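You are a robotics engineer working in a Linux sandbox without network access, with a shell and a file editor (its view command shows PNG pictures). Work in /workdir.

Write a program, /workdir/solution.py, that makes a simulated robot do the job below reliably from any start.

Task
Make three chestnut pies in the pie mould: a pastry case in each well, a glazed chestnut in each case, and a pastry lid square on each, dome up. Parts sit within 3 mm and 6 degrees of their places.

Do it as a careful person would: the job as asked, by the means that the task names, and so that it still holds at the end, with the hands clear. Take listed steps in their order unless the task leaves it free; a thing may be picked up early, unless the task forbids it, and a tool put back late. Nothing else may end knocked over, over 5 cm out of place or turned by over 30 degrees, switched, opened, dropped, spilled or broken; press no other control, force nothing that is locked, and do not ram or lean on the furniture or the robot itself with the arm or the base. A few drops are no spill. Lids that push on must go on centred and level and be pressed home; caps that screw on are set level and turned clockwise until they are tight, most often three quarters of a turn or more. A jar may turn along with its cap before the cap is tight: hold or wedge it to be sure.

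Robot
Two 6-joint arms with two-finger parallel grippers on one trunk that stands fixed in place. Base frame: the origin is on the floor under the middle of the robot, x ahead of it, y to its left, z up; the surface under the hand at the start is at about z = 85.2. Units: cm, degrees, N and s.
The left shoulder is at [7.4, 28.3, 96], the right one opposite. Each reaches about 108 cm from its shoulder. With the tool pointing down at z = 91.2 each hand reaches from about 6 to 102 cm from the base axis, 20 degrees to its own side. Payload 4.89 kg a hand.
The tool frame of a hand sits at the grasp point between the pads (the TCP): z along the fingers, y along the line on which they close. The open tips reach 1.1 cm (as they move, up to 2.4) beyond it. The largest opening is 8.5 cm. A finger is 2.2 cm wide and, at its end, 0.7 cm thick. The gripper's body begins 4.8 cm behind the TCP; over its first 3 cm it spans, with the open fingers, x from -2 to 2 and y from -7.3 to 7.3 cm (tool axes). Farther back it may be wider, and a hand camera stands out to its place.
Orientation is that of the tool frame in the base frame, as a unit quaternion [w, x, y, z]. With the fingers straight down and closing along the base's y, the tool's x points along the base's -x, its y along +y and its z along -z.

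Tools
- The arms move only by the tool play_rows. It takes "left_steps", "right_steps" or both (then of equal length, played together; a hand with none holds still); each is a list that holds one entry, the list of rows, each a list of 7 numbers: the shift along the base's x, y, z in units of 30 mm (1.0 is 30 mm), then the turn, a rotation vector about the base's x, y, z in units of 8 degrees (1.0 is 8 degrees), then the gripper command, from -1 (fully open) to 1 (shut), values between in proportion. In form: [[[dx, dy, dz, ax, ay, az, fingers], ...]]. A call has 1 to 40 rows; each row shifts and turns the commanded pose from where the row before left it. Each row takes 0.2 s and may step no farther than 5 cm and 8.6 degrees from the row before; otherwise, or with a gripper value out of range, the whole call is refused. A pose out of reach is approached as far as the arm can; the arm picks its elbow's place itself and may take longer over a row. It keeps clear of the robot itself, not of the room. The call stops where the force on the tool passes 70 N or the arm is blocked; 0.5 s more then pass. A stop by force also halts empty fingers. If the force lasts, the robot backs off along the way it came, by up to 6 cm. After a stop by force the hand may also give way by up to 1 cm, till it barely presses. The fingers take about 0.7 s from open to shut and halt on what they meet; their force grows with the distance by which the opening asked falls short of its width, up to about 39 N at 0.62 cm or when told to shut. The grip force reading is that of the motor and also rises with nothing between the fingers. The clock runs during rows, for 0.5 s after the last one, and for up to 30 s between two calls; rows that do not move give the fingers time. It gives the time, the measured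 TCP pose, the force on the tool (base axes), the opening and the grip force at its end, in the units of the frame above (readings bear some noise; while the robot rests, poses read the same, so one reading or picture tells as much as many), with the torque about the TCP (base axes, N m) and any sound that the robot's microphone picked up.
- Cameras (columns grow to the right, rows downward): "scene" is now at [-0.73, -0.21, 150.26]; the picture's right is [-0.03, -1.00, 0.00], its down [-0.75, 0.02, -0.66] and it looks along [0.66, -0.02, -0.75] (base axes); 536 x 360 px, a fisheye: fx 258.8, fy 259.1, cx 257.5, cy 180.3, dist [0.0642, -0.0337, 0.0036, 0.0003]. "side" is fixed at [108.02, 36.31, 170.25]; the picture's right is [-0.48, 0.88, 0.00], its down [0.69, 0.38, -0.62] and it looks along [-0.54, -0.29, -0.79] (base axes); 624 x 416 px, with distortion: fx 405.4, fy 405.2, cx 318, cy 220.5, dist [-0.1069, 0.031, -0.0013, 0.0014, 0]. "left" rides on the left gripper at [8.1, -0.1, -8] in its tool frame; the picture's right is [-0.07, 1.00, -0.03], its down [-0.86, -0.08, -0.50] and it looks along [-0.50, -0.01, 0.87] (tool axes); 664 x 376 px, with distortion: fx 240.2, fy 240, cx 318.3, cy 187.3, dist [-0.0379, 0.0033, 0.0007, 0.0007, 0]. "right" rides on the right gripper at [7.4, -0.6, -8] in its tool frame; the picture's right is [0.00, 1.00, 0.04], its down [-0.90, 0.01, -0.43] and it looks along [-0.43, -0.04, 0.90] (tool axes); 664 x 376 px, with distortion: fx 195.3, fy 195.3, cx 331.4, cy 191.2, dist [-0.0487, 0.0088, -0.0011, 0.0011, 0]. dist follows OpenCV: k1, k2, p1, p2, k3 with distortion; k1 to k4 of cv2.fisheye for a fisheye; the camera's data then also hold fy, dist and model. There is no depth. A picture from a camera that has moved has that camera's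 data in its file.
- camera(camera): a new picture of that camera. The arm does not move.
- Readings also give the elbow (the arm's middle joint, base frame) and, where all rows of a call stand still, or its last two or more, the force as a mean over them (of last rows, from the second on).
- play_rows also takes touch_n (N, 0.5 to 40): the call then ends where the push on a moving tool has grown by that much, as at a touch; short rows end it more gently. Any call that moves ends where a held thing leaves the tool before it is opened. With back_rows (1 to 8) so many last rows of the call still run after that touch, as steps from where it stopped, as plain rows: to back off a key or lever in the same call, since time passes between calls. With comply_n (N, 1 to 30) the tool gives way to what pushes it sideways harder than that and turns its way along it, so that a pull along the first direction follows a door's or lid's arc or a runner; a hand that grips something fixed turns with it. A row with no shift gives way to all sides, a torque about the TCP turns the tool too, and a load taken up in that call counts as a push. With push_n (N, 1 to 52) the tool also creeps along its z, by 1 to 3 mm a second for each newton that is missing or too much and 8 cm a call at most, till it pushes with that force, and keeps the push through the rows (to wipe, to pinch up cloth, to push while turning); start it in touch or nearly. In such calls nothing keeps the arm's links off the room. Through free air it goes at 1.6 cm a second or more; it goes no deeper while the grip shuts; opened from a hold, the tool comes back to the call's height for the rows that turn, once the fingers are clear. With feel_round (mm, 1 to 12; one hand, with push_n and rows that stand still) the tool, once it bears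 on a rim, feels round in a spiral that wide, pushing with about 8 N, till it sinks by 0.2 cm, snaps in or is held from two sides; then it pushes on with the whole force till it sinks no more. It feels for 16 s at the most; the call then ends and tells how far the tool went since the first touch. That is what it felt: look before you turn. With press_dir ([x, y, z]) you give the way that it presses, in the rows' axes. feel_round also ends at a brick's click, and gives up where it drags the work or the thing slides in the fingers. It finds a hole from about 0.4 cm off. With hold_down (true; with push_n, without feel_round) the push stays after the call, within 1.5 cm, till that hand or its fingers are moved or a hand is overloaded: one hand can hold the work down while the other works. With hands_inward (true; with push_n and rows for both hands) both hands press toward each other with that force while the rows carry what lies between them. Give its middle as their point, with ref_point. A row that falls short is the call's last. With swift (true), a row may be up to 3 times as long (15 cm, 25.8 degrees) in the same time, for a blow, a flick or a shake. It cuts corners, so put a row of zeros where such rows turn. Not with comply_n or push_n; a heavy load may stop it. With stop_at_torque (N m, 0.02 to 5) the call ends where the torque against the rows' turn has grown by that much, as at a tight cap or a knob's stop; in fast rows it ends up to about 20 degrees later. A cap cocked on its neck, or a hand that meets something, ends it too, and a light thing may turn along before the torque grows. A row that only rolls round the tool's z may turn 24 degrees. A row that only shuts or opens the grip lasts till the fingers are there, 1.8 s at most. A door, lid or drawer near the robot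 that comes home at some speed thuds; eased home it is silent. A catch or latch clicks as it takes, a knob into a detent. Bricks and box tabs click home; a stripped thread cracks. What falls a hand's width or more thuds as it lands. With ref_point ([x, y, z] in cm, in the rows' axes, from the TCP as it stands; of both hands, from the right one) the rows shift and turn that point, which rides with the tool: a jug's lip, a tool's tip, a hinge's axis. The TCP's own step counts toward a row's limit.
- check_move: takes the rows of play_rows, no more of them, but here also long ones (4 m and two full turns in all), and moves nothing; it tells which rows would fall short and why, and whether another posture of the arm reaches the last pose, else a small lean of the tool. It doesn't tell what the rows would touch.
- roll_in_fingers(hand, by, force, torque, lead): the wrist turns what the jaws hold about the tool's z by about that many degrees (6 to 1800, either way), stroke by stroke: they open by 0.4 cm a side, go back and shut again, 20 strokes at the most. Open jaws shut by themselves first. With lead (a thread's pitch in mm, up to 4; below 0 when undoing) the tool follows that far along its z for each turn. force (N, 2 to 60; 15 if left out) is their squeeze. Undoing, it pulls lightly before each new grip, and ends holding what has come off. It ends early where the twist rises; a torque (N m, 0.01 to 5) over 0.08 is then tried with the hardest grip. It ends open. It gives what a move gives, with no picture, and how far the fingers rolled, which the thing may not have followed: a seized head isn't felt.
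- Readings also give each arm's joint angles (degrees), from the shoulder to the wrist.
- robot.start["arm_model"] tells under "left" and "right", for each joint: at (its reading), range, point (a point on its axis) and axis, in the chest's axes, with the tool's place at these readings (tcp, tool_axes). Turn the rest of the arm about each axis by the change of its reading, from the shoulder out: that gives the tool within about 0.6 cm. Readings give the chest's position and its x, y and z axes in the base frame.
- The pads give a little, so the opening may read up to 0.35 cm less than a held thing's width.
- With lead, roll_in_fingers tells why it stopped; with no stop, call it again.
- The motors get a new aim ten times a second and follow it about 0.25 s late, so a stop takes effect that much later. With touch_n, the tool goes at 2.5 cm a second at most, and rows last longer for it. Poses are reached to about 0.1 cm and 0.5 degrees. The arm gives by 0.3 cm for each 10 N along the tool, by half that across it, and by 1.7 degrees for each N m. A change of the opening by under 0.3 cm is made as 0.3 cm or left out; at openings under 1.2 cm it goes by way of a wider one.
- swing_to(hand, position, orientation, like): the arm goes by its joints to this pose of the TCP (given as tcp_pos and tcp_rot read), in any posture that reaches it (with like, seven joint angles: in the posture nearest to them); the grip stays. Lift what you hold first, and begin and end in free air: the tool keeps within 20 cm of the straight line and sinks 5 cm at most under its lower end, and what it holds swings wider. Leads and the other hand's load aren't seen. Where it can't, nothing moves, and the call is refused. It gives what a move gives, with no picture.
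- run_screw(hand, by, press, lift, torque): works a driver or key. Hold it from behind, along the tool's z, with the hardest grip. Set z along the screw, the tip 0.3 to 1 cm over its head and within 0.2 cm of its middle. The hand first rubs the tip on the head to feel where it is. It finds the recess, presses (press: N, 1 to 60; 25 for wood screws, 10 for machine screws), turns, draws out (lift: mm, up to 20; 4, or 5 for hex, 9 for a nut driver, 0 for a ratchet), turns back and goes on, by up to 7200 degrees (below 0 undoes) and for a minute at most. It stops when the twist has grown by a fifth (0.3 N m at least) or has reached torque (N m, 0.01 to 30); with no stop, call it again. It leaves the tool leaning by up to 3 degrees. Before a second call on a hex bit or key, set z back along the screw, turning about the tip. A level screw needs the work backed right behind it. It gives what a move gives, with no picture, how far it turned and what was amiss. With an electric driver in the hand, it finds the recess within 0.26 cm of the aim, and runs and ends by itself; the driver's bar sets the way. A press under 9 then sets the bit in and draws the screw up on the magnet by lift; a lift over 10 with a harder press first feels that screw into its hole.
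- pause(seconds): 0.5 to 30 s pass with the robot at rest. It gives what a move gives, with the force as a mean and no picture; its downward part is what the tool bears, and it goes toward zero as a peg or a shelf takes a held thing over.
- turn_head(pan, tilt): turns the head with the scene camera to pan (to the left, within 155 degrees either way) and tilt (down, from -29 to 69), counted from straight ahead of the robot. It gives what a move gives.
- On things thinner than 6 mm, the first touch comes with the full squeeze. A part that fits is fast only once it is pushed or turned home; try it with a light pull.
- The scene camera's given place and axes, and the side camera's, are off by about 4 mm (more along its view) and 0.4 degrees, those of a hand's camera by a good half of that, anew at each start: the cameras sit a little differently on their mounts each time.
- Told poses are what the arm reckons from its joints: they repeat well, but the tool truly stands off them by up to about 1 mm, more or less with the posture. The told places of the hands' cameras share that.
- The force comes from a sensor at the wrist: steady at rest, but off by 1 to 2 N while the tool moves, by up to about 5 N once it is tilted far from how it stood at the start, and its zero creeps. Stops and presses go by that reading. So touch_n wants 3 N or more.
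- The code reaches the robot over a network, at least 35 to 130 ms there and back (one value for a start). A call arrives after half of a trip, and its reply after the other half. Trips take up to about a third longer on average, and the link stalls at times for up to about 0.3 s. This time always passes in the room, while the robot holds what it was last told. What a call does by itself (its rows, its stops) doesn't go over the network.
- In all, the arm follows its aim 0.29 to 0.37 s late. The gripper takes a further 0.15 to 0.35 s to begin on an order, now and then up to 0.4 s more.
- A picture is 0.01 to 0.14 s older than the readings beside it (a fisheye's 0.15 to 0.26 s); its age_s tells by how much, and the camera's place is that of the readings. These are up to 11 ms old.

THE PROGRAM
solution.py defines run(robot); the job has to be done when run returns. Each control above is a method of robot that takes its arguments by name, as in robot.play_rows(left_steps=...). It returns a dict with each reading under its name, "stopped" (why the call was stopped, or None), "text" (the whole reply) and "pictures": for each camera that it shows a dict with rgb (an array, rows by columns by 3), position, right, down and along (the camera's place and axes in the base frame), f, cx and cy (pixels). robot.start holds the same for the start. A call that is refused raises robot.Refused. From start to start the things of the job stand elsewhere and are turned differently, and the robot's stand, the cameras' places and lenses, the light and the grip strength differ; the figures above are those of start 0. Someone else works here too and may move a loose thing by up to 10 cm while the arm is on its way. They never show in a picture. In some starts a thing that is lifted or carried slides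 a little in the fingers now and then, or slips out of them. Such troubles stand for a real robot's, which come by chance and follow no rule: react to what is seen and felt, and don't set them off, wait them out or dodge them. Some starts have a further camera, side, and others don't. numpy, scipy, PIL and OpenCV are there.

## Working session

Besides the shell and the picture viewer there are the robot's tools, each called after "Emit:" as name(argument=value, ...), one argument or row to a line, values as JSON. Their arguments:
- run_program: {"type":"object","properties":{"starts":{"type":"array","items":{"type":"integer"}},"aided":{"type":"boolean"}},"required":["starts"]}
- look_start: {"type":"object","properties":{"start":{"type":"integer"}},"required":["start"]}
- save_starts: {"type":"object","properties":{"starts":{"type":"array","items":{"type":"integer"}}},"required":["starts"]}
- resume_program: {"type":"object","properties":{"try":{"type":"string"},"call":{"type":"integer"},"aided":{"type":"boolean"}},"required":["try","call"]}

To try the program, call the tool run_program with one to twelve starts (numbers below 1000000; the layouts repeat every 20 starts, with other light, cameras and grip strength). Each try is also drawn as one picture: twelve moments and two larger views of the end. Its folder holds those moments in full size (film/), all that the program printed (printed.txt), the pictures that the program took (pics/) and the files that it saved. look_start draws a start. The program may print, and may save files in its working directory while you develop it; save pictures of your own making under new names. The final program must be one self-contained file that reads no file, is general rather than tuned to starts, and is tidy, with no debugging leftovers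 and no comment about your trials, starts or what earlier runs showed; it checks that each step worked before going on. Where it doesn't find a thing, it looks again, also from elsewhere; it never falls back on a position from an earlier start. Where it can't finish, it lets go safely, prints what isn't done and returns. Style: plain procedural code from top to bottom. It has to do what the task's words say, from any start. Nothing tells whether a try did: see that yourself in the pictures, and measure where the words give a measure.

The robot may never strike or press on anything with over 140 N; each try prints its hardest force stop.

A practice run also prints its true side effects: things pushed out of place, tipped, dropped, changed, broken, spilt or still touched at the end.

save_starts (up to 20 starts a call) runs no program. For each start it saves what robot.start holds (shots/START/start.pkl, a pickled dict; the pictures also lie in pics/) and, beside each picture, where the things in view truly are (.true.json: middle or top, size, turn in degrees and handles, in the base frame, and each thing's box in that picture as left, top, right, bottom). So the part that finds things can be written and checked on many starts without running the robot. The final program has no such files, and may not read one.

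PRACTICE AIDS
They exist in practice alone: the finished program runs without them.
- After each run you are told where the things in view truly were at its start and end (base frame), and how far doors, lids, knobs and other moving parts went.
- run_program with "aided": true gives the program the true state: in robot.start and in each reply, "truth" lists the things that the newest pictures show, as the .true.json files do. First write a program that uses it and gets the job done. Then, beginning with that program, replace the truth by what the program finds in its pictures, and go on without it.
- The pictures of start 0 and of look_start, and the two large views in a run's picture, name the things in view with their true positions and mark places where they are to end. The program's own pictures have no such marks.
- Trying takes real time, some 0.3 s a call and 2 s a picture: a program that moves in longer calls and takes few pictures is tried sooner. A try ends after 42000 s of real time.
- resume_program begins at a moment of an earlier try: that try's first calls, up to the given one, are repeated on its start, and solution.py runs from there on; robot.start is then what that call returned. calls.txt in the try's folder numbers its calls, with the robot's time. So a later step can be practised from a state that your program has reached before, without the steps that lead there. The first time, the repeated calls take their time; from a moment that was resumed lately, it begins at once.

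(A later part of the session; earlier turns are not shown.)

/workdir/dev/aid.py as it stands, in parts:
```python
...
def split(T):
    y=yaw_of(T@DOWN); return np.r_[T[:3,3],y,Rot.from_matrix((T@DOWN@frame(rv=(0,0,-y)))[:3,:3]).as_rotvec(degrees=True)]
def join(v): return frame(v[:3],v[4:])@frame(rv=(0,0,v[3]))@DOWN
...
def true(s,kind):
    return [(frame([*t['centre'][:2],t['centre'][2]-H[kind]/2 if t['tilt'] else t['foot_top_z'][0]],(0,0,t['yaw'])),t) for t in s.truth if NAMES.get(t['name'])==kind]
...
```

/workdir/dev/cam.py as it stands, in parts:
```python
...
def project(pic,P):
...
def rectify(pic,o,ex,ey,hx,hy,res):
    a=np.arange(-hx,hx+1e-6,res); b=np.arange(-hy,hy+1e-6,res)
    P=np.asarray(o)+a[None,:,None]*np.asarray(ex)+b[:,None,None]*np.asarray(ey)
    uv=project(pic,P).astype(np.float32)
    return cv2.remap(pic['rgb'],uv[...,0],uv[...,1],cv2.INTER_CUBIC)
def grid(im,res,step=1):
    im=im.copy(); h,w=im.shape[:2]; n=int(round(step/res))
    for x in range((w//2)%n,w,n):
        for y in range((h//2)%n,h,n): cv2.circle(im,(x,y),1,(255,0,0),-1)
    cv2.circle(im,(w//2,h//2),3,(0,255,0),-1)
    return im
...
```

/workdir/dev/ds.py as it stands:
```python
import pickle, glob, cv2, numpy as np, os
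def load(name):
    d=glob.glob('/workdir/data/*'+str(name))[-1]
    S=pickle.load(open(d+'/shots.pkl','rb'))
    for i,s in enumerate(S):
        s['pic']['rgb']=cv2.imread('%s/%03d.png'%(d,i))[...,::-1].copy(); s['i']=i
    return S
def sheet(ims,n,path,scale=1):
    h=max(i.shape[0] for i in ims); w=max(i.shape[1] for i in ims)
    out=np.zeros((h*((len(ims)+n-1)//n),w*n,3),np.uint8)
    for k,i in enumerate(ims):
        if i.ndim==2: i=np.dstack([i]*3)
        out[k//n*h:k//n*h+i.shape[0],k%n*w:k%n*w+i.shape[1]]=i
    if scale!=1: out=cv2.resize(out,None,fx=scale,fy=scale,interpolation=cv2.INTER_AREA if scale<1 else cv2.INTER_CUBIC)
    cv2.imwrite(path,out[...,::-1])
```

View /workdir/v/a.png

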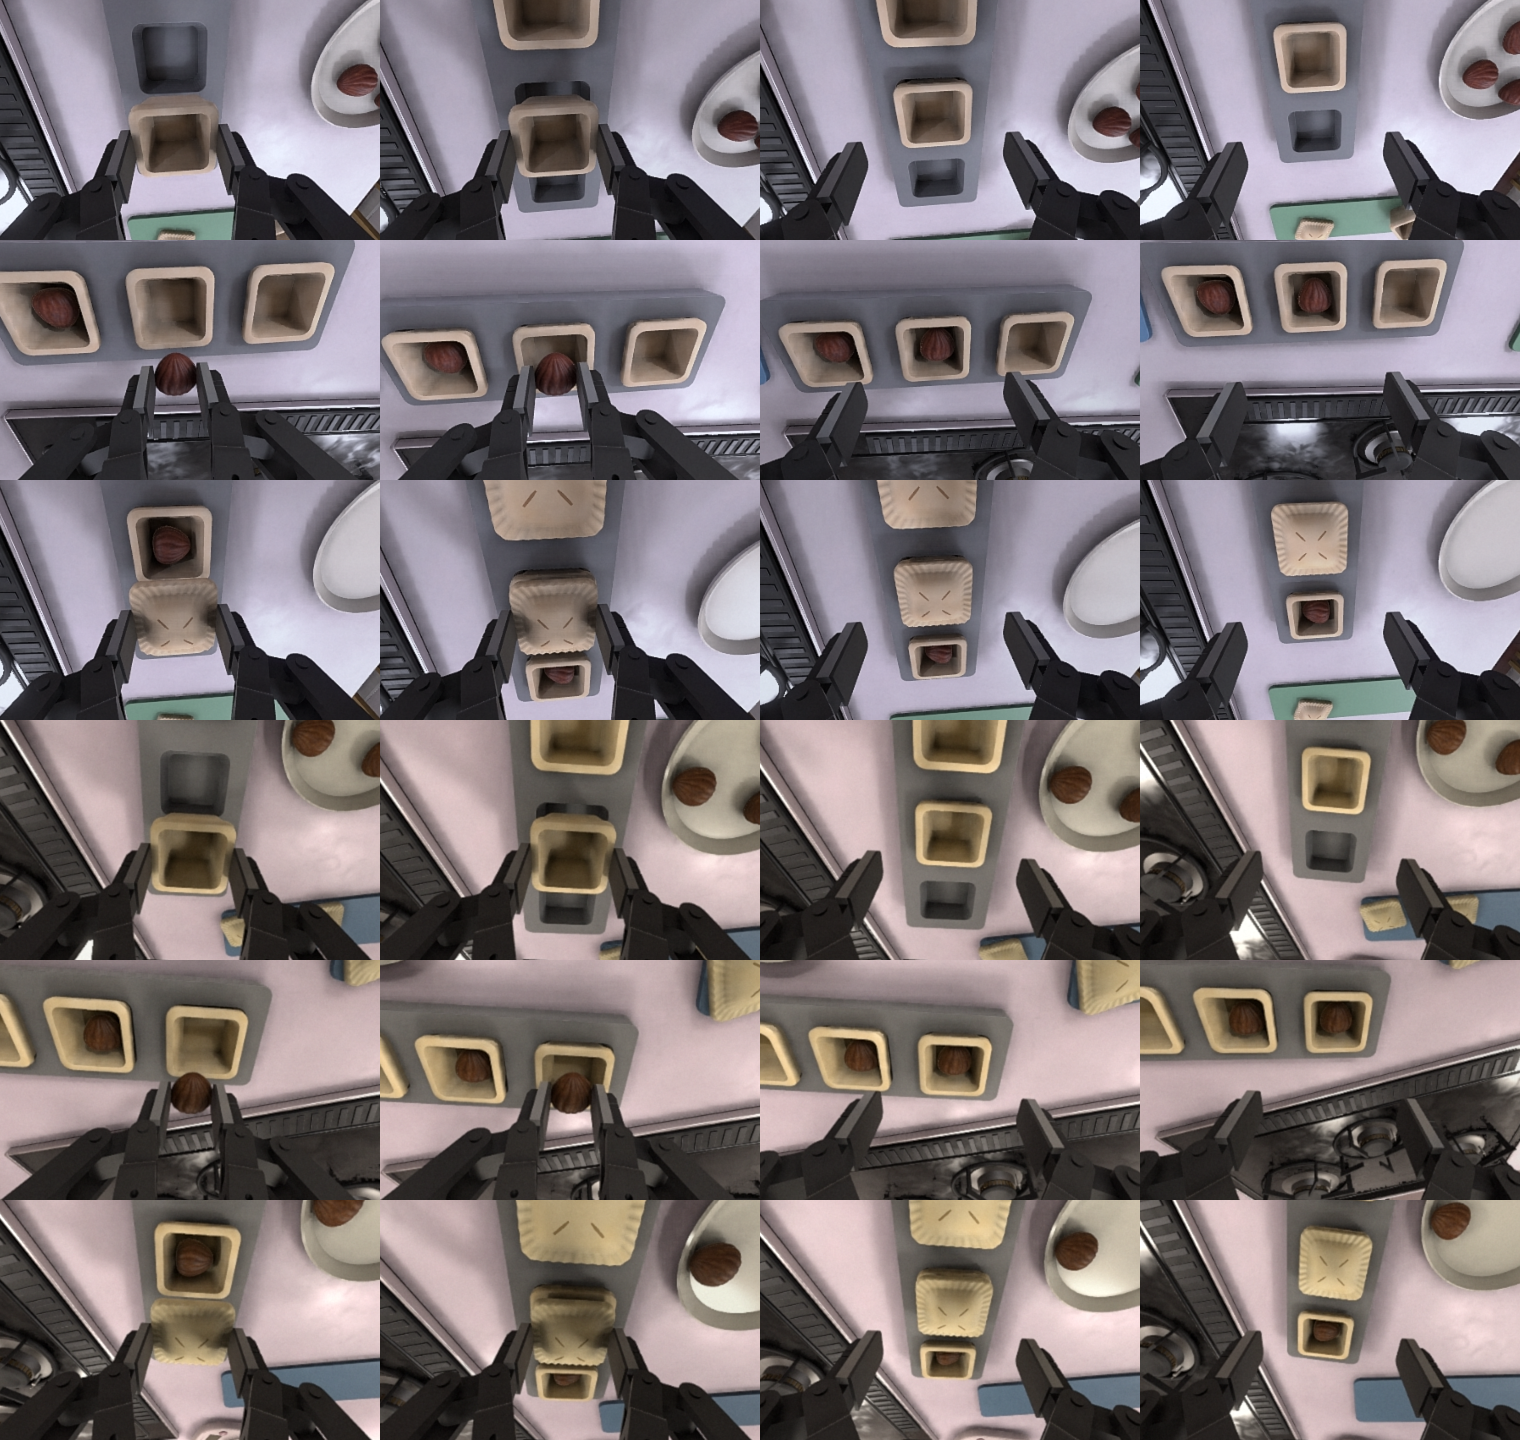

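```bash
cd /workdir/dev; cat >> ds.py <<'EOF'
import json
def starts():
    for d in sorted(glob.glob('/workdir/shots/*'),key=lambda d:int(d.split('/')[-1])):
        st=pickle.load(open(d+'/start.pkl','rb'))
        for c,p in st['pictures'].items():
            yield dict(start=int(d.split('/')[-1]),hand=c,pic=p,tag='start',truth=json.load(open('%s/pics/000_%s.true.json'%(d,c)))['things'],r=st)
EOF
cat > col.py <<'EOF'
from ds import *; from cam import *
def samp(s,name,loc):
    out=[]
    for t in s['truth']:
        if t['name']!=name: continue
        a=np.radians(t['yaw']); R=np.array([[np.cos(a),-np.sin(a),0],[np.sin(a),np.cos(a),0],[0,0,1]])
        P=np.array(loc,float)@R.T+[*t['centre'][:2],t['foot_top_z'][0]]
        uv=project(s['pic'],P).round().astype(int); h,w=s['pic']['rgb'].shape[:2]
        out+=[s['pic']['rgb'][v,u] for u,v in uv if 0<=u<w and 0<=v<h]
    return np.median(out,0)+1 if len(out)>2 else np.full(3,np.nan)
ring=lambda r,z,n=12:[(r*np.cos(a),r*np.sin(a),z) for a in np.arange(n)*2*np.pi/n]
L={'cnt':('pie mould',[(x,y,0) for x in (-10,-5,0,5,10) for y in (-7,7)]),'mld':('pie mould',[(x,y,2.2) for x in (-4,4) for y in (-2,-1,0,1,2)]),'dish':('shallow chestnut dish',ring(6,1.2)+ring(2,.5)),'lid':('pastry lid',ring(.8,1.6)),'nut':('glazed chestnut',ring(.4,1.5)),'grn':('green board',[(x,y,.6) for x in (-4,4) for y in (-12,-6,0,6,12)])}
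R=[]
for s in starts():
    if s['hand']=='side': continue
    c={k:samp(s,*v) for k,v in L.items()}
    R.append([[np.log(v[0]/v[1]),np.log(v[1]/v[2]),v[1]] for v in c.values()])
    if s['start']<8 or s['start']==119: print('%3d %5s'%(s['start'],s['hand']),' '.join('%s %5.2f %5.2f %3.0f|'%(k,*r) for k,r in zip(L,R[-1])))
R=np.array(R); np.set_printoptions(precision=2,suppress=True)
for ref,name in ((None,'raw'),(0,'cnt'),(1,'mld'),(3,'lid')):
    print(name)
    for i,k in enumerate(L):
        D=R[:,i,:2]-(0 if ref is None else R[:,ref,:2]); print('  ',k,'u',np.nanpercentile(D[:,0],[0,5,50,95,100]),'v',np.nanpercentile(D[:,1],[0,5,50,95,100]),'u+v',np.nanpercentile(D.sum(1),[0,5,50,95,100]))
EOF
python col.py
```

```text
  0 scene cnt  0.08 -0.14 126| mld  0.05 -0.16  96| dish  0.07 -0.05 140| lid  0.16  0.16 147| nut  0.49  0.17  46| grn -0.15  0.01  92|
  0 right cnt  0.10 -0.06 155| mld  0.07 -0.07 116| dish  0.09 -0.02 193| lid  0.19  0.17 168| nut  0.51  0.14  53| grn -0.10  0.08 124|
  0  left cnt -0.01  0.00 145| mld -0.06 -0.02 110| dish -0.03  0.07 168| lid  0.07  0.28 144| nut  0.47  0.41  48| grn -0.25  0.16 118|
  1 scene cnt  0.08 -0.05 140| mld  0.02 -0.03 114| dish  0.06  0.03 132| lid  0.13  0.18 166| nut  0.51  0.32  38| grn -0.03  0.09  96|
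  1 right cnt  0.15 -0.01 162| mld  0.09  0.00 126| dish  0.12  0.07 176| lid  0.17  0.21 206| nut  0.54  0.31  58| grn -0.03  0.14 132|
  1  left cnt  0.18 -0.05 156| mld  0.11 -0.04 128| dish  0.14  0.05 152| lid  0.16  0.20 218| nut  0.62  0.29  65| grn -0.07  0.17 134|
  2 scene cnt  0.02  0.01 124| mld  0.00 -0.03 117| dish  0.03  0.06 162| lid  0.08  0.23 152| nut  0.34  0.13  51| grn -0.13  0.15 113|
  2 right cnt  0.05 -0.02 119| mld  0.01 -0.06 103| dish  0.03  0.03 171| lid  0.11  0.21 136| nut  0.41  0.00  45| grn -0.19  0.18  97|
  2  left cnt  0.09  0.03 135| mld  0.06 -0.01 113| dish  0.08  0.09 162| lid  0.12  0.24 185| nut  0.51  0.23  54| grn   nan   nan nan|
  3 scene cnt  0.19 -0.10 150| mld  0.12 -0.11 112| dish  0.20 -0.05 106| lid  0.28  0.10 130| nut  0.68  0.06  32| grn -0.05  0.05 100|
  3 right cnt  0.12 -0.02 170| mld  0.09 -0.04 128| dish  0.12  0.04 130| lid  0.21  0.18 158| nut  0.49  0.17  52| grn -0.04  0.12 120|
  3  left cnt  0.13 -0.05 164| mld  0.10 -0.08 142| dish  0.15 -0.02 124| lid  0.23  0.09 166| nut  0.51  0.11  62| grn -0.08  0.08 124|
  4 scene cnt  0.09  0.01 151| mld  0.06 -0.02 128| dish  0.10  0.07 129| lid  0.17  0.16 130| nut  0.53  0.24  37| grn -0.12  0.14 101|
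  4 right cnt  0.09 -0.05 146| mld  0.06 -0.08 129| dish  0.09  0.02 136| lid  0.19  0.09 142| nut  0.53  0.09  58| grn -0.18  0.13 123|
  4  left cnt -0.00  0.02 125| mld -0.02 -0.03 107| dish  0.00  0.08 110| lid  0.08  0.15 125| nut  0.45  0.20  45| grn -0.26  0.17  92|
  5 scene cnt  0.09 -0.04 146| mld  0.05 -0.07 103| dish  0.08  0.04 121| lid  0.15  0.13 118| nut  0.49  0.14  50| grn -0.14  0.14  82|
  5 right cnt  0.04  0.04 186| mld  0.00  0.02 108| dish  0.01  0.13 138| lid  0.09  0.24 137| nut  0.31  0.13  74| grn -0.17  0.20  94|
  5  left cnt  0.11 -0.05 168| mld  0.08 -0.07  98| dish  0.10  0.02 122| lid  0.17  0.14 124| nut  0.53  0.11  54| grn -0.10  0.12  84|
  6 scene cnt  0.15 -0.06 150| mld  0.08 -0.02 120| dish  0.11  0.03 140| lid  0.17  0.21 134| nut  0.55  0.21  36| grn -0.03  0.07 104|
  6 right cnt  0.10 -0.04 172| mld  0.04 -0.00 130| dish  0.07  0.10 157| lid  0.12  0.23 166| nut  0.42  0.28  62| grn -0.13  0.15 118|
  6  left cnt  0.15 -0.00 128| mld  0.07  0.03  98| dish  0.12  0.14 114| lid  0.16  0.26 124| nut  0.52  0.23  43| grn -0.11  0.21  89|
  7 scene cnt  0.10  0.06 137| mld  0.08  0.07 113| dish  0.10  0.10 114| lid  0.18  0.22 144| nut  0.53  0.21  37| grn -0.09  0.28  93|
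  7 right cnt  0.10 -0.10 136| mld  0.05 -0.11  96| dish  0.08 -0.04 109| lid  0.14  0.06 144| nut  0.47 -0.01  40| grn -0.16  0.09  96|
  7  left cnt  0.15 -0.07 131| mld  0.10 -0.08  90| dish  0.12  0.00 110| lid  0.20  0.12 170| nut  0.66  0.03  35| grn -0.15  0.21  96|
119 scene cnt  0.01  0.01 110| mld -0.00 -0.01 134| dish  0.03 -0.01 130| lid  0.08  0.22 178| nut  0.49  0.30  31| grn -0.15  0.13 119|
119 right cnt  0.10  0.01 160| mld  0.04  0.06 110| dish  0.07  0.13 120| lid  0.12  0.28 182| nut  0.45  0.44  48| grn -0.12  0.21 127|
119  left cnt  0.14 -0.09 106| mld  0.10 -0.08  74| dish  0.10  0.03 100| lid  0.17  0.20 130| nut  0.55  0.41  34| grn -0.12  0.12  91|
raw
   cnt u [-0.04 -0.01  0.09  0.15  0.19] v [-0.14 -0.11 -0.02  0.05  0.09] u+v [-0.17 -0.04  0.07  0.15  0.25]
   mld u [-0.07 -0.03  0.04  0.1   0.16] v [-0.16 -0.12 -0.02  0.06  0.08] u+v [-0.17 -0.08  0.02  0.12  0.22]
   dish u [-0.05  0.    0.07  0.13  0.2 ] v [-0.09 -0.05  0.05  0.14  0.16] u+v [-0.09  0.02  0.13  0.22  0.31]
   lid u [-0.03  0.06  0.15  0.24  0.28] v [0.04 0.09 0.2  0.28 0.33] u+v [0.13 0.21 0.33 0.48 0.51]
   nut u [0.01 0.24 0.48 0.6  0.68] v [-0.01  0.04  0.23  0.44  0.62] u+v [0.06 0.38 0.74 0.95 1.15]
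   grn u [-0.28 -0.21 -0.13 -0.03  0.04] v [-0.03  0.03  0.14  0.25  0.29] u+v [-0.15 -0.1   0.02  0.11  0.19]
cnt
   cnt u [0. 0. 0. 0. 0.] v [0. 0. 0. 0. 0.] u+v [0. 0. 0. 0. 0.]
   mld u [-0.11 -0.07 -0.04 -0.01  0.01] v [-0.06 -0.04 -0.01  0.04  0.08] u+v [-0.12 -0.08 -0.05 -0.01  0.01]
   dish u [-0.1  -0.04 -0.01  0.01  0.04] v [-0.02  0.03  0.07  0.12  0.14] u+v [-0.07  0.02  0.06  0.1   0.11]
   lid u [-0.08  0.01  0.07  0.11  0.14] v [0.12 0.14 0.21 0.29 0.33] u+v [0.09 0.21 0.27 0.36 0.38]
   nut u [-0.02  0.21  0.39  0.49  0.52] v [0.02 0.09 0.25 0.44 0.62] u+v [0.07 0.36 0.65 0.9  1.1 ]
   grn u [-0.32 -0.28 -0.22 -0.13  0.01] v [0.02 0.11 0.17 0.22 0.28] u+v [-0.17 -0.11 -0.04  0.03  0.06]
mld
   cnt u [-0.01  0.01  0.04  0.07  0.11] v [-0.08 -0.04  0.01  0.04  0.06] u+v [-0.01  0.01  0.05  0.08  0.12]
   mld u [0. 0. 0. 0. 0.] v [0. 0. 0. 0. 0.] u+v [0. 0. 0. 0. 0.]
   dish u [-0.01  0.01  0.03  0.05  0.07] v [0.   0.04 0.08 0.11 0.12] u+v [0.02 0.07 0.11 0.14 0.15]
   lid u [-0.06  0.06  0.1   0.15  0.17] v [0.1  0.16 0.22 0.29 0.32] u+v [0.11 0.25 0.32 0.4  0.44]
   nut u [0.01 0.24 0.44 0.52 0.57] v [0.06 0.09 0.26 0.45 0.59] u+v [0.08 0.42 0.7  0.95 1.11]
   grn u [-0.25 -0.24 -0.17 -0.1   0.05] v [0.02 0.12 0.17 0.23 0.28] u+v [-0.08 -0.05 -0.    0.07  0.1 ]
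lid
   cnt u [-0.14 -0.11 -0.07 -0.01  0.08] v [-0.33 -0.29 -0.21 -0.14 -0.12] u+v [-0.38 -0.36 -0.27 -0.21 -0.09]
   mld u [-0.17 -0.15 -0.1  -0.06  0.06] v [-0.32 -0.29 -0.22 -0.16 -0.1 ] u+v [-0.44 -0.4  -0.32 -0.25 -0.11]
   dish u [-0.14 -0.12 -0.08 -0.04  0.07] v [-0.24 -0.21 -0.13 -0.08 -0.02] u+v [-0.32 -0.29 -0.21 -0.16 -0.05]
   lid u [0. 0. 0. 0. 0.] v [0. 0. 0. 0. 0.] u+v [0. 0. 0. 0. 0.]
   nut u [-0.04  0.15  0.32  0.43  0.47] v [-0.21 -0.1   0.04  0.22  0.39] u+v [-0.18  0.08  0.37  0.57  0.83]
   grn u [-0.37 -0.35 -0.28 -0.19 -0.01] v [-0.21 -0.14 -0.04  0.03  0.09] u+v [-0.45 -0.42 -0.32 -0.24 -0.15]
```

```bash
cd /workdir/dev; cat > t1.py <<'EOF'
from ds import *; from cam import *
def feats(p):
    L=np.log(cv2.GaussianBlur(p['rgb'].astype(np.float32),(0,0),.7)+12)
    g=L.mean(2); m=(g>np.percentile(g,65))&(p['rgb'].max(2)<245)
    w=L[...,0]-L[...,2]; u=L[...,0]-L[...,1]
    return g,w-np.median(w[m]),u-np.median(u[m])
ims=[]
for n in ('start101','start109','start119'):
    S=load(n); z=[t for t in S[4]['truth'] if t['name']=='pie mould'][0]['foot_top_z'][1]
    for s in (S[4],S[1]):
        p=s['pic']; g,w,u=feats(p)
        for im in (p['rgb'],np.clip(w*600+40,0,255).astype(np.uint8),np.clip(u*400+40,0,255).astype(np.uint8)):
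            ims.append(rectify(dict(p,rgb=im),(62,8,z),(0,-1,0),(-1,0,0),58,38,.25))
sheet(ims,3,'../v/a.png')
EOF
python t1.py
```

```text
(no output)
```

View /workdir/v/a.png

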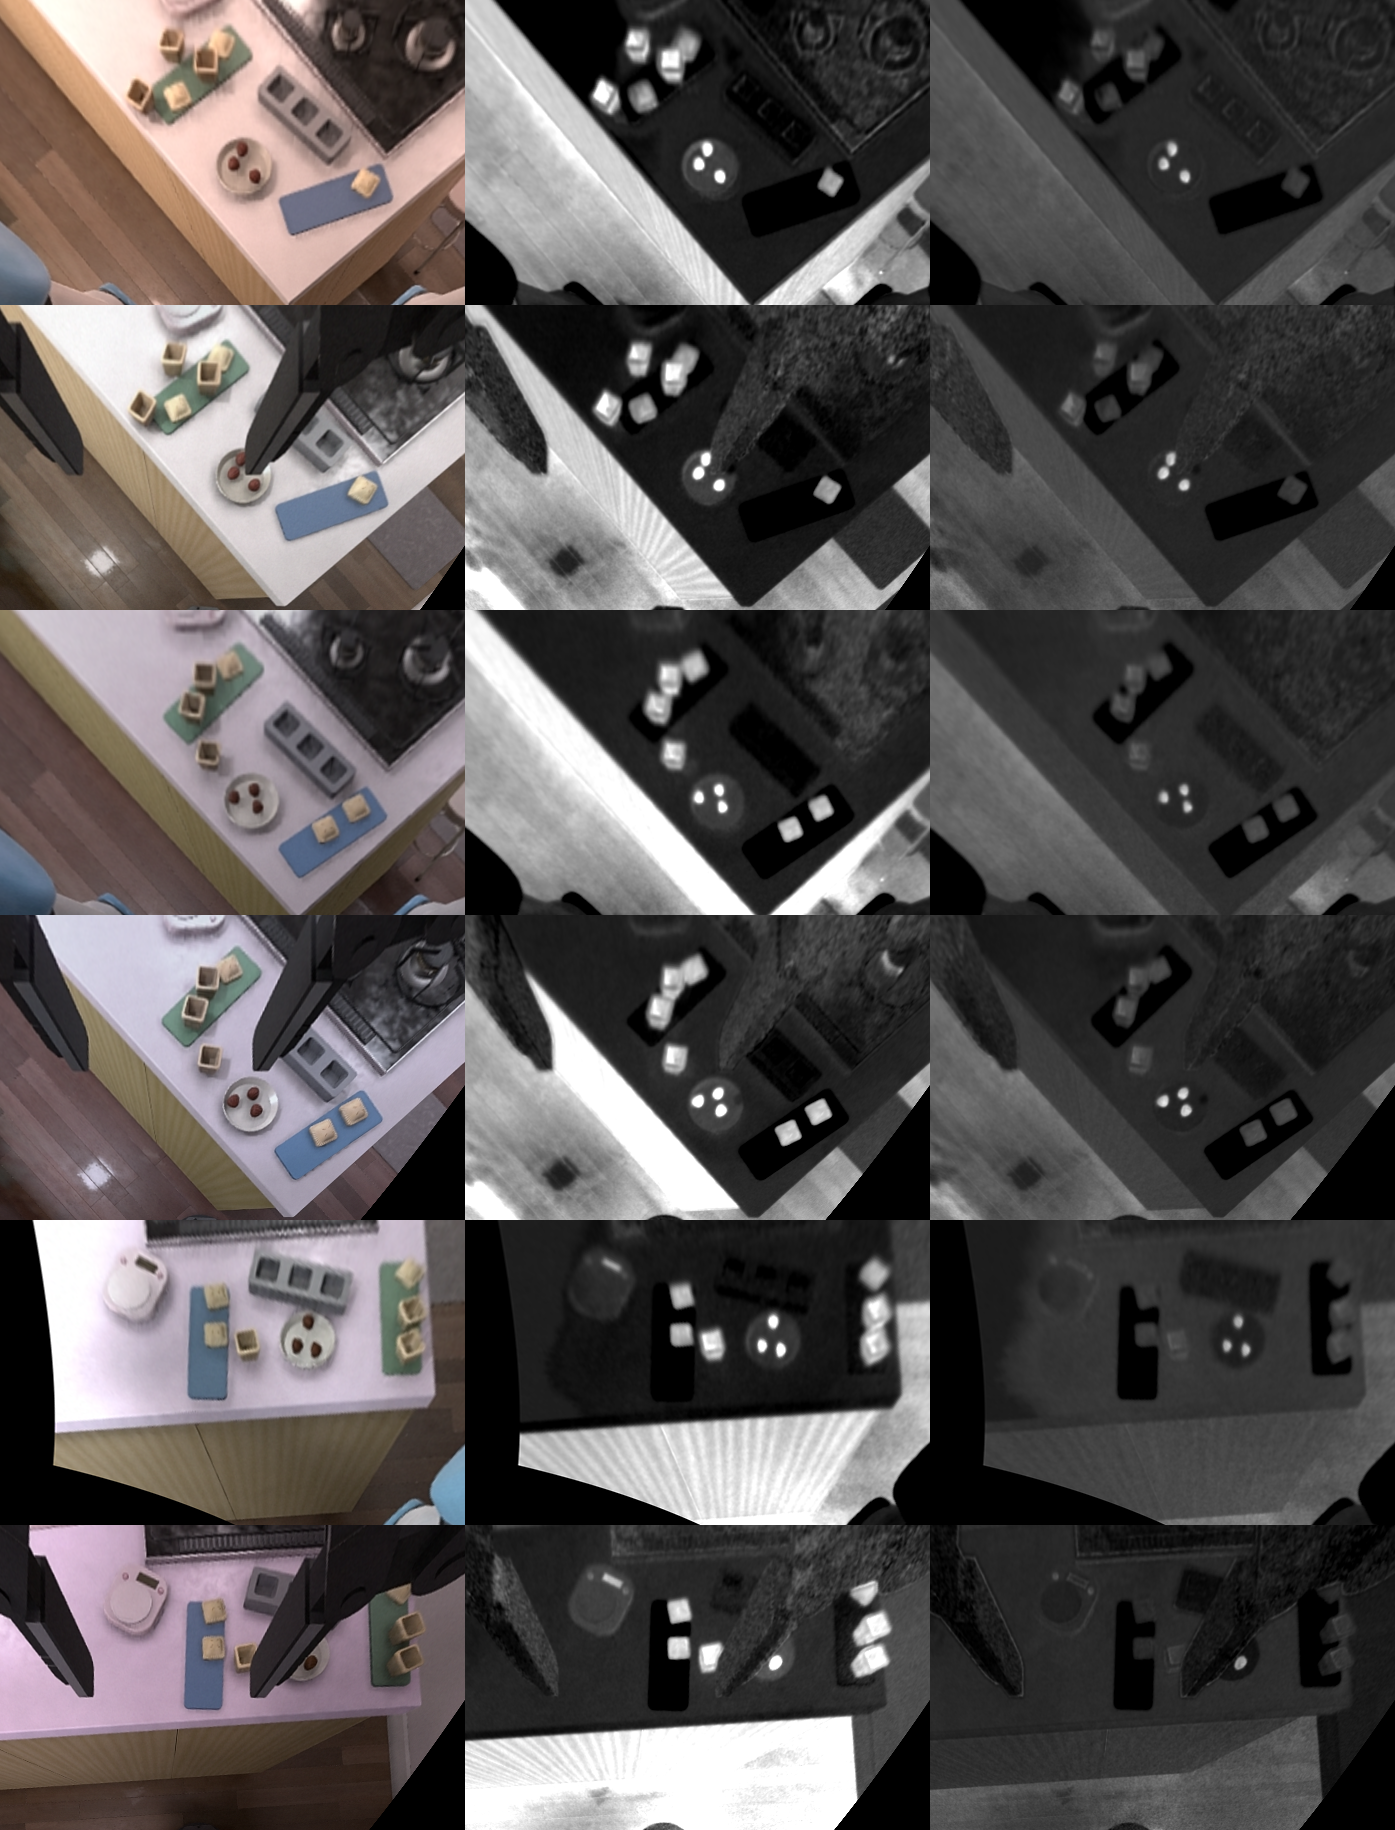

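```bash
cd /workdir/dev; cat > t2.py <<'EOF'
from ds import *; from cam import *
ims=[]
for n in ('start101','start109','start119','start104','start106','start108'):
    S=load(n); c=[]
    for s in S:
        if s['kind']!='nut' or s['tag'] not in('pre','look'): continue
        for t in s['truth']:
            if t['name']=='glazed chestnut':
                d=s['pic']['position']-t['centre']; c.append((np.hypot(*d[:2])/d[2]+d[2]/100,s['i'],t))
    c.sort(key=lambda a:a[0]); c=c[:3]
    for s in S:
        if s['kind']=='nut' and s['tag']=='check':
            c.append((0,s['i'],min([t for t in s['truth'] if t['name']=='glazed chestnut'],key=lambda t:np.linalg.norm(s['tool'][:3,3]-t['centre']))))
    for _,i,t in c[:5]:
        ex,ey=ax(t['yaw']); im=rectify(S[i]['pic'],[*t['centre'][:2],t['foot_top_z'][0]+.9],ex,ey,2.9,2.9,.02)
        ims.append(grid((255*(im/255.)**.7).astype(np.uint8),.02))
sheet(ims,5,'../v/a.png',.9)
EOF
python t2.py
```

```text
(no output)
```

View /workdir/v/a.png

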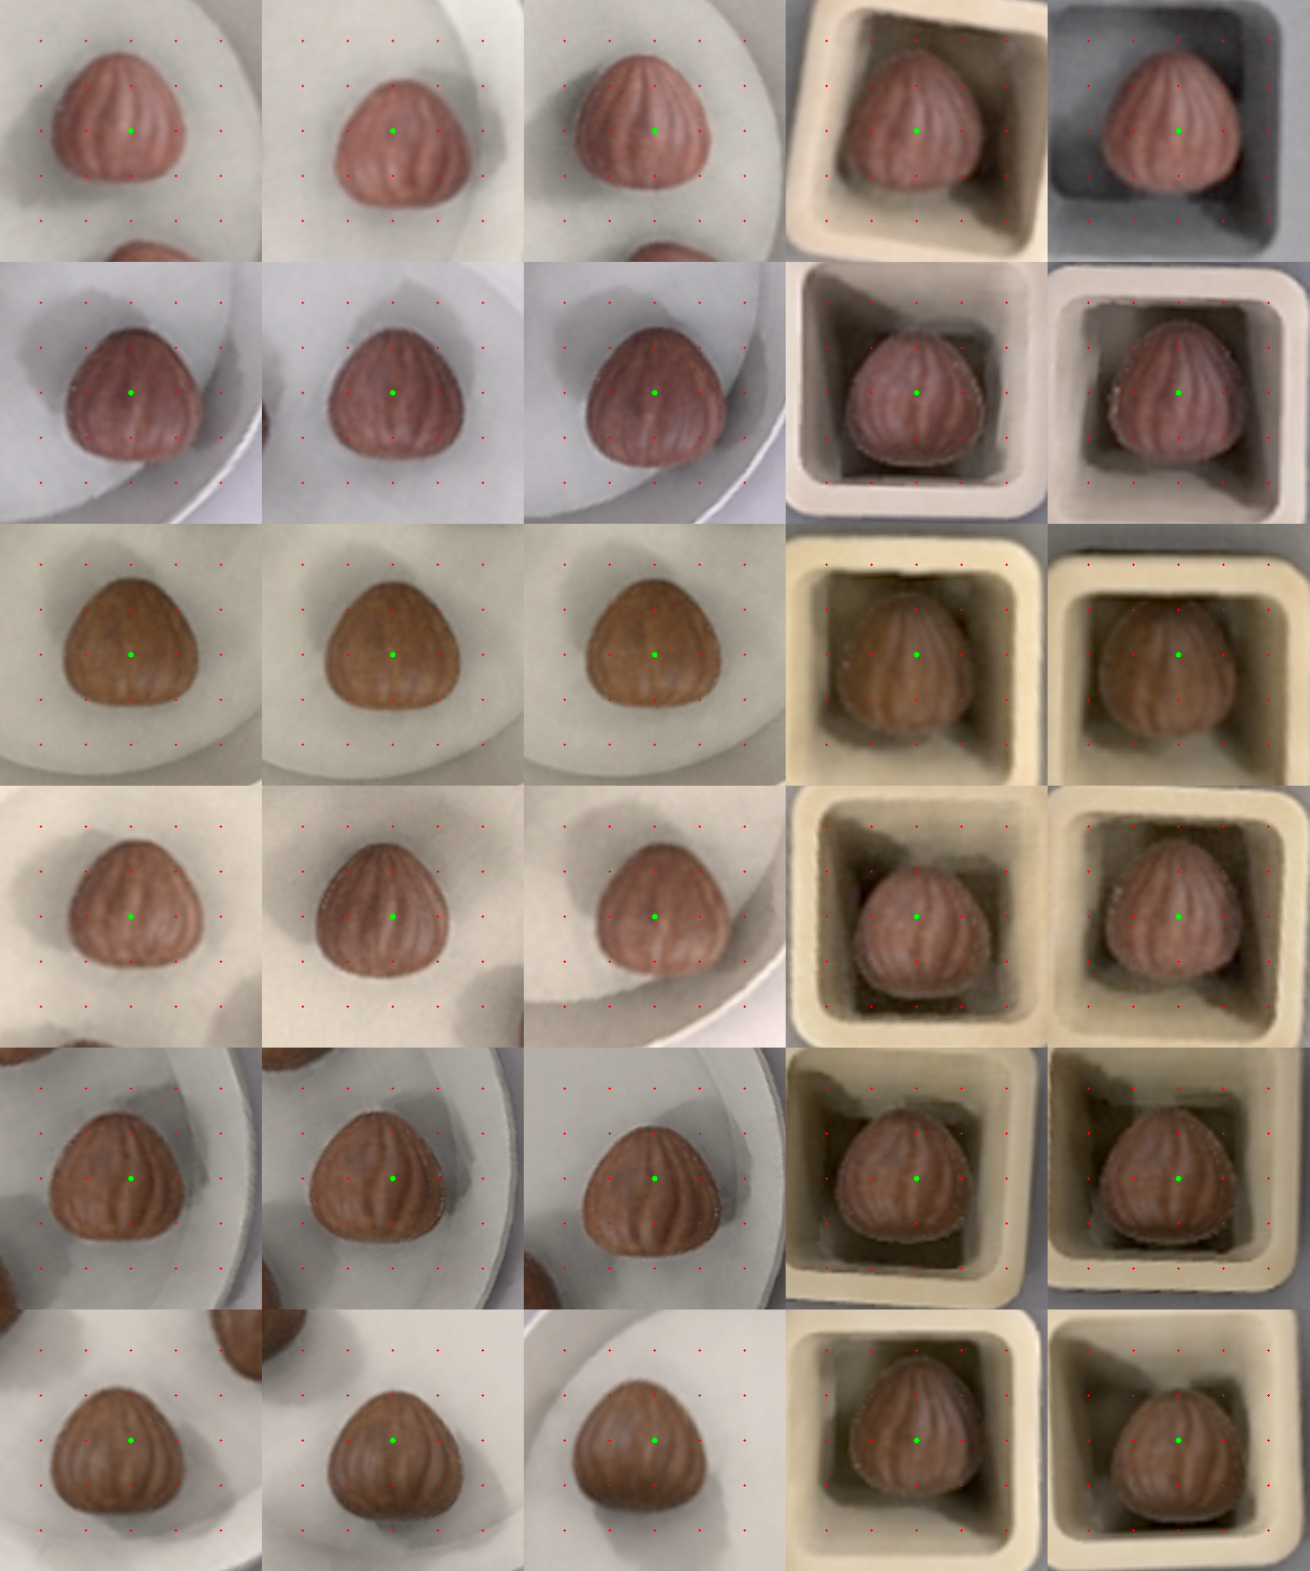

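```bash
cd /workdir/dev; cat > vis.py <<'EOF'
from types import SimpleNamespace as NS

import cv2
import numpy as np
from scipy.spatial.transform import Rotation

DOWN = np.diag([-1.0, 1, -1, 1])
inv, norm = np.linalg.inv, np.linalg.norm


def frame(shift=(0, 0, 0), turn=(0, 0, 0)):
    T = np.eye(4)
    T[:3, :3] = Rotation.from_rotvec(turn, degrees=True).as_matrix()
    T[:3, 3] = shift
    return T


def spin(yaw):
    return frame(turn=(0, 0, yaw))


def turn_of(T):
    return Rotation.from_matrix(T[:3, :3]).as_rotvec(degrees=True)


def yaw_of(T):
    return np.degrees(np.arctan2(T[1, 0] - T[0, 1], T[0, 0] + T[1, 1]))


def tilt_of(T):
    return np.degrees(np.arccos(np.clip(T[2, 2], -1, 1)))


def wrap(angle, period=360):
    return (angle + period / 2) % period - period / 2


def placed(T, points):
    return np.asarray(points, float) @ T[:3, :3].T + T[:3, 3]


def ring(half_x, half_y, corner, z):
    angle = np.radians(np.arange(4)[:, None] * 90 + np.linspace(0, 90, 5))
    x = np.array([[1], [-1], [-1], [1]]) * (half_x - corner) + corner * np.cos(angle)
    y = np.array([[1], [1], [-1], [-1]]) * (half_y - corner) + corner * np.sin(angle)
    return np.c_[x.ravel(), y.ravel(), np.full(x.size, z)]


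def loft(*levels):
    return np.vstack([ring(half, half, corner, z) for half, corner, z in levels])


def ovals(*slices):
    a = np.radians(np.arange(0, 360, 15))
    return np.vstack([np.c_[w * np.cos(a), np.full(a.size, y), .9 + w * np.sin(a) * np.where(a < np.pi, .8, .6)]
                      for y, w in slices])


DARK, WARM, RED = range(3)
SHAPES = {
    'mould': NS(body=np.vstack([ring(12.5, 4.3, 1, 0), ring(12.5, 4.3, 1, 2), ring(12.3, 4.1, .8, 2.2)]), tint=DARK,
                holes=[ring(2.65, 2.65, .7, 2.2) + (x, 0, 0) for x in (-8, 0, 8)]),
    'case': NS(body=loft((1.9, .5, 0), (2.8, .8, 2.2), (2.8, .8, 2.6), (2.67, .7, 2.9)), tint=WARM, holes=[ring(2.2, 2.2, .25, 2.9)]),
    'seated': NS(body=loft((2.8, .8, 2.2), (2.8, .8, 2.6), (2.67, .7, 2.9)), tint=WARM, holes=[ring(2.2, 2.2, .25, 2.9)]),
    'lid': NS(body=loft((2.7, .7, 0), (2.8, .8, .3), (2.7, .7, .7)), tint=WARM, holes=[]),
    'nut': NS(body=ovals((-1.45, .6), (-1.37, .95), (-1.15, 1.27), (-.85, 1.45), (-.5, 1.5), (0, 1.42), (.5, 1.2), (.9, .92), (1.25, .55), (1.45, .2)), tint=RED, holes=[]),
}


def project(shot, points):
    d = placed(inv(shot.eye), points)
    x, y = (d[..., i] / np.maximum(d[..., 2], 1e-3) for i in (0, 1))
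    lens, k, r2 = shot.lens, shot.lens['dist'], x * x + y * y
    if lens.get('model') == 'fisheye':
        r = np.sqrt(r2) + 1e-9
        t = np.arctan(r)
        gain = t * np.polyval([*k[3::-1], 1], t * t) / r
        u, v = x * gain, y * gain
    else:
        r2 = np.minimum(r2, 6)
        gain = np.polyval([k[4], k[1], k[0], 1], r2)
        near = r2 < 6
        u = x * gain + near * (2 * k[2] * x * y + k[3] * (r2 + 2 * x * x))
        v = y * gain + near * (2 * k[3] * x * y + k[2] * (r2 + 2 * y * y))
    return np.stack([lens['f'] * u + lens['cx'], lens['fy'] * v + lens['cy']], -1)


def sample(image, uv):
    return cv2.remap(image, np.atleast_3d(uv.T).T.astype(np.float32) if uv.ndim == 2 else uv.astype(np.float32), None, cv2.INTER_LINEAR)


def tip(gap):
    return np.sqrt(5.75 ** 2 - (gap / 2 - .55) ** 2) - 3.27


def hide(shot, points):
    uv = np.clip(project(shot, points), -3000, 3000)
    cv2.fillConvexPoly(shot.free, cv2.convexHull(uv.round().astype(np.int32)), 0)


def develop(picture, tool=None, gap=None, mount=np.eye(4)):
    eye = np.eye(4)
    eye[:3] = np.transpose([picture[k] for k in ('right', 'down', 'along', 'position')])
    rgb = np.asarray(picture['rgb'], np.float32)
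    level = np.log(cv2.GaussianBlur(rgb, (0, 0), .6) + 12)
    maps = np.dstack([-level.mean(2), level[..., 0] - level[..., 2], level[..., 0] - level[..., 1]])
    unclipped = maps[rgb.max(2) < 245]
    maps -= np.median(unclipped[unclipped[:, DARK] <= np.percentile(unclipped[:, DARK], 30)], 0)
    shot = NS(eye=eye @ mount, lens=picture, maps=cv2.split(maps), free=np.ones(rgb.shape[:2], np.float32))
    if tool is not None:
        for side in (-1, 1):
            end = tip(gap)
            for x, corners in ((1.25, [(-.12, .12), (.85, .12), (1.55, -.6), (1.55, -4.4), (-.12, -4.4)]),
                               (2.1, [(.3, -3.8), (2.4, -3.6), (4, -6), (3, -9), (-2.5, -9)])):
                hide(shot, placed(tool, [(sx, side * (gap / 2 + y), end + z) for sx in (-x, x) for y, z in corners]))
        hide(shot, placed(tool, np.vstack([ring(2.2, 5, 1, -4.8), ring(3.9, 4.5, 3, -7.8)])))
    return shot


def edges(shot, loop, tint, window):
    loop = np.vstack([loop, loop[:1]])
    uv = project(shot, loop)
    run = np.r_[0, np.cumsum(norm(np.diff(uv, axis=0), axis=1))]
    length = norm(np.diff(loop, axis=0), axis=1).sum()
    at = np.linspace(0, run[-1], int(24 + 2 * length), endpoint=False)
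    points = np.transpose([np.interp(at, run, c) for c in loop.T])
    uv = project(shot, points)
    along = np.roll(uv, -1, 0) - np.roll(uv, 1, 0)
    normal = along[:, ::-1] * (1, -1) / (norm(along, axis=1)[:, None] + 1e-9)
    normal *= np.sign(np.sum(normal * (uv - uv.mean(0))))
    slope = np.sum((project(shot, points[:, None] + .01 * np.eye(3)) - uv[:, None]) * normal[:, None], 2) / .01
    span = np.clip(window * norm(slope, axis=1), 1.6, 24)
    steps = np.arange(-int(2 * span.max()) - 4, int(2 * span.max()) + 5) / 2
    lines = uv[:, None] + steps[:, None] * normal[:, None]
    profile = sample(shot.maps[tint], lines)
    profile = (np.roll(profile, 1, 0) + 2 * profile + np.roll(profile, -1, 0)) / 4
    free = sample(shot.free, lines) > .99
    drop = (profile[:, :-4] - profile[:, 4:]) * (free[:, :-4] & free[:, 4:]) / .08
    before, here, after, steps = drop[:, :-2], drop[:, 1:-1], drop[:, 2:], steps[3:-3]
    merit = np.sqrt(np.clip(here, 0, 4)) * (here >= before) * (here > after) * (1 - (steps / span[:, None]) ** 2 / 1.5) * (abs(steps) < span[:, None])
    pick = np.arange(len(points)), merit.argmax(1)
    miss = steps[pick[1]] + np.clip((after - before)[pick] / (4 * (2 * here - before - after)[pick] + 1e-9), -.25, .25)
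    weight = np.clip(1.5 * here[pick] - .3, 0, 1) * (merit[pick] > 0) * np.clip(1 - (miss / span) ** 2, 0, 1) ** 2
    return NS(points=points, slope=slope, miss=miss, weight=weight, seen=free[:, free.shape[1] // 2 + 3], uv=uv, normal=normal)


def outline_edges(shot, shape, T, window):
    body = placed(T, shape.body)
    rim = cv2.convexHull(project(shot, body).astype(np.float32), returnPoints=False)[:, 0]
    return [edges(shot, body[rim], shape.tint, window)] + [edges(shot, placed(T, hole), DARK, min(window, .4) if shape.tint else window) for hole in shape.holes]


def fit(shots, shape, guess, slack, windows=(1, .8, .6, .45, .3, .22, .16, .16), mount=False):
    slack = np.r_[slack, [.3, .3, .3, .25, .25, .25] if mount else []] + 1e-4
    total, T = np.zeros(len(slack)), guess
    eyes = [shot.eye for shot in shots]
    for window in windows:
        H, g, found = np.diag(slack ** -2.0), -total / slack ** 2, []
        for shot in shots:
            found.append(outline_edges(shot, shape, T, window))
            for e in found[-1]:
                J = np.hstack([sign * np.c_[e.slope @ F[:3, :3], np.radians(np.cross(e.points - F[:3, 3], e.slope) @ F[:3, :3])]
                               for sign, F in [(1, T), (-1, shot.eye)][:1 + mount]])
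                weight = e.weight / (12 * window) ** 2
                H += J.T @ (J * weight[:, None])
                g += J.T @ (e.miss * weight)
        total += np.linalg.solve(H, g)
        T = guess @ frame(total[:3], total[3:6])
        if mount:
            for shot, eye in zip(shots, eyes):
                shot.eye = eye @ frame(total[6:9], total[9:])
    def share(es): return sum(e.weight[e.seen].sum() for e in es) / max(1, sum(e.seen.sum() for e in es))
    return NS(T=T, score=share([f[0] for f in found]), holes=share([e for f in found for e in f[1:]]), seen=np.mean(np.concatenate([f[0].seen for f in found])), total=total, found=found)
EOF
cat > ev.py <<'EOF'
from ds import *; import vis; from vis import *
np.set_printoptions(precision=2,suppress=True,linewidth=170)
NAMES={'pastry case':'case','pastry lid':'lid','glazed chestnut':'nut','pie mould':'mould'}
H={'case':2.9,'lid':1.8,'nut':2.1,'mould':2.2}
def true(s,kind): return [(frame([*t['centre'][:2],t['centre'][2]-H[kind]/2 if t['tilt'] else (t['foot_top_z'][0]+t['foot_top_z'][1]+t['centre'][2])/3-H[kind]/2],(0,0,t['yaw'])),t) for t in s['truth'] if NAMES.get(t['name'])==kind]
def draw(shot,found,z=1):
    im=shot.lens['rgb'].copy(); im[shot.free<.5]=im[shot.free<.5]//2+(0,0,70)
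    im=cv2.resize(im,None,fx=z,fy=z,interpolation=cv2.INTER_CUBIC)
    for e in found:
        for uv,n,m,w in zip(e.uv,e.normal,e.miss,e.weight):
            p=lambda q:tuple(int(round(16*((c+.5)*z-.5))) for c in np.clip(q,-999,999))
            cv2.circle(im,p(uv),12,(0,255,0) if w>.3 else (255,0,0),-1,cv2.LINE_AA,4)
    return im
def crop(im,found,z,r=None):
    uv=np.vstack([e.uv for e in found])*z; c=(uv.min(0)+uv.max(0))/2; r=r or int((uv.max(0)-uv.min(0)).max()*.7)
    return cv2.getRectSubPix(im,(2*r,2*r),tuple(map(float,c.round())))
def calibrated(name):
    S=load(name); mounts={}
    for h in ('left','right'):
        C=[s for s in S if s['tag']=='calib' and s['hand']==h]
        if not C: continue
        sh=[develop(s['pic'],s['tool'],s['gap']) for s in C]; M=true(C[0],'mould')[0][0]
        shape=SHAPES['mould']
        cs=[T[:3,3] for T,_ in true(C[0],'case')]
        shape=NS(body=shape.body,tint=DARK,holes=[o for o in shape.holes if all(norm(placed(M,o.mean(0))-c)>3 for c in cs)])
        f=fit(sh,shape,M,[2,2,1,0,0,10],mount=True,windows=(1,.8,.6,.45,.3,.22,.16,.16,.16,.16)); mounts[h]=NS(m=frame(f.total[6:9],f.total[9:]),f=f,sh=sh,M=M,n=len(shape.holes))
    for s in S: s['shot']=develop(s['pic'],s['tool'],s['gap'],mounts[s['hand']].m if s['hand'] in mounts else np.eye(4))
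    return S,mounts
RUNS=sorted(d.split('/')[-1] for d in glob.glob('/workdir/data/*'))
if __name__=='__main__':
    ims=[]
    for n in RUNS:
        S,m=calibrated(n)
        for h,c in m.items():
            print(n,h,c.n,'mould err',(c.f.T-c.M)[:3,3],'%.1f'%c.f.total[5],'mount',c.f.total[6:],'%.2f %.2f'%(c.f.score,c.f.holes))
        ims+=[draw(c.sh[i],c.f.found[i]) for i in (2,)]
    sheet(ims,2,'../v/a.png')
EOF
time python ev.py
```

```text
018_start101 left 3 mould err [-0.05 -0.01  0.51] -0.0 mount [ 0.04  0.37  0.06 -0.06  0.18 -0.01] 0.44 0.81
018_start101 right 1 mould err [-0.03 -0.01  0.18] -0.2 mount [-0.03 -0.02  0.   -0.09  0.13  0.09] 0.44 0.79
018_start104 left 3 mould err [ 0.04 -0.04  0.2 ] -0.3 mount [-0.05  0.36  0.18  0.06  0.34  0.04] 0.47 0.87
018_start106 left 3 mould err [0.02 0.05 0.32] 0.2 mount [-0.3   0.03  0.03  0.16  0.19  0.06] 0.19 0.90
018_start108 left 3 mould err [-0.03 -0.11  0.27] 0.2 mount [-0.14  0.32  0.16 -0.15  0.16  0.  ] 0.26 0.90
018_start109 left 2 mould err [-0.   -0.05  0.35] -0.6 mount [-0.05  0.16  0.12  0.09 -0.02 -0.02] 0.47 0.87
018_start109 right 3 mould err [ 0.03 -0.01  0.43] -0.4 mount [-0.11  0.07  0.08 -0.3   0.3   0.04] 0.31 0.91
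018_start119 right 3 mould err [0.03 0.01 0.34] 0.7 mount [ 0.14  0.07 -0.08  0.11  0.15 -0.04] 0.61 0.84
real	0m14.274s
user	0m13.440s
sys	0m0.889s
```

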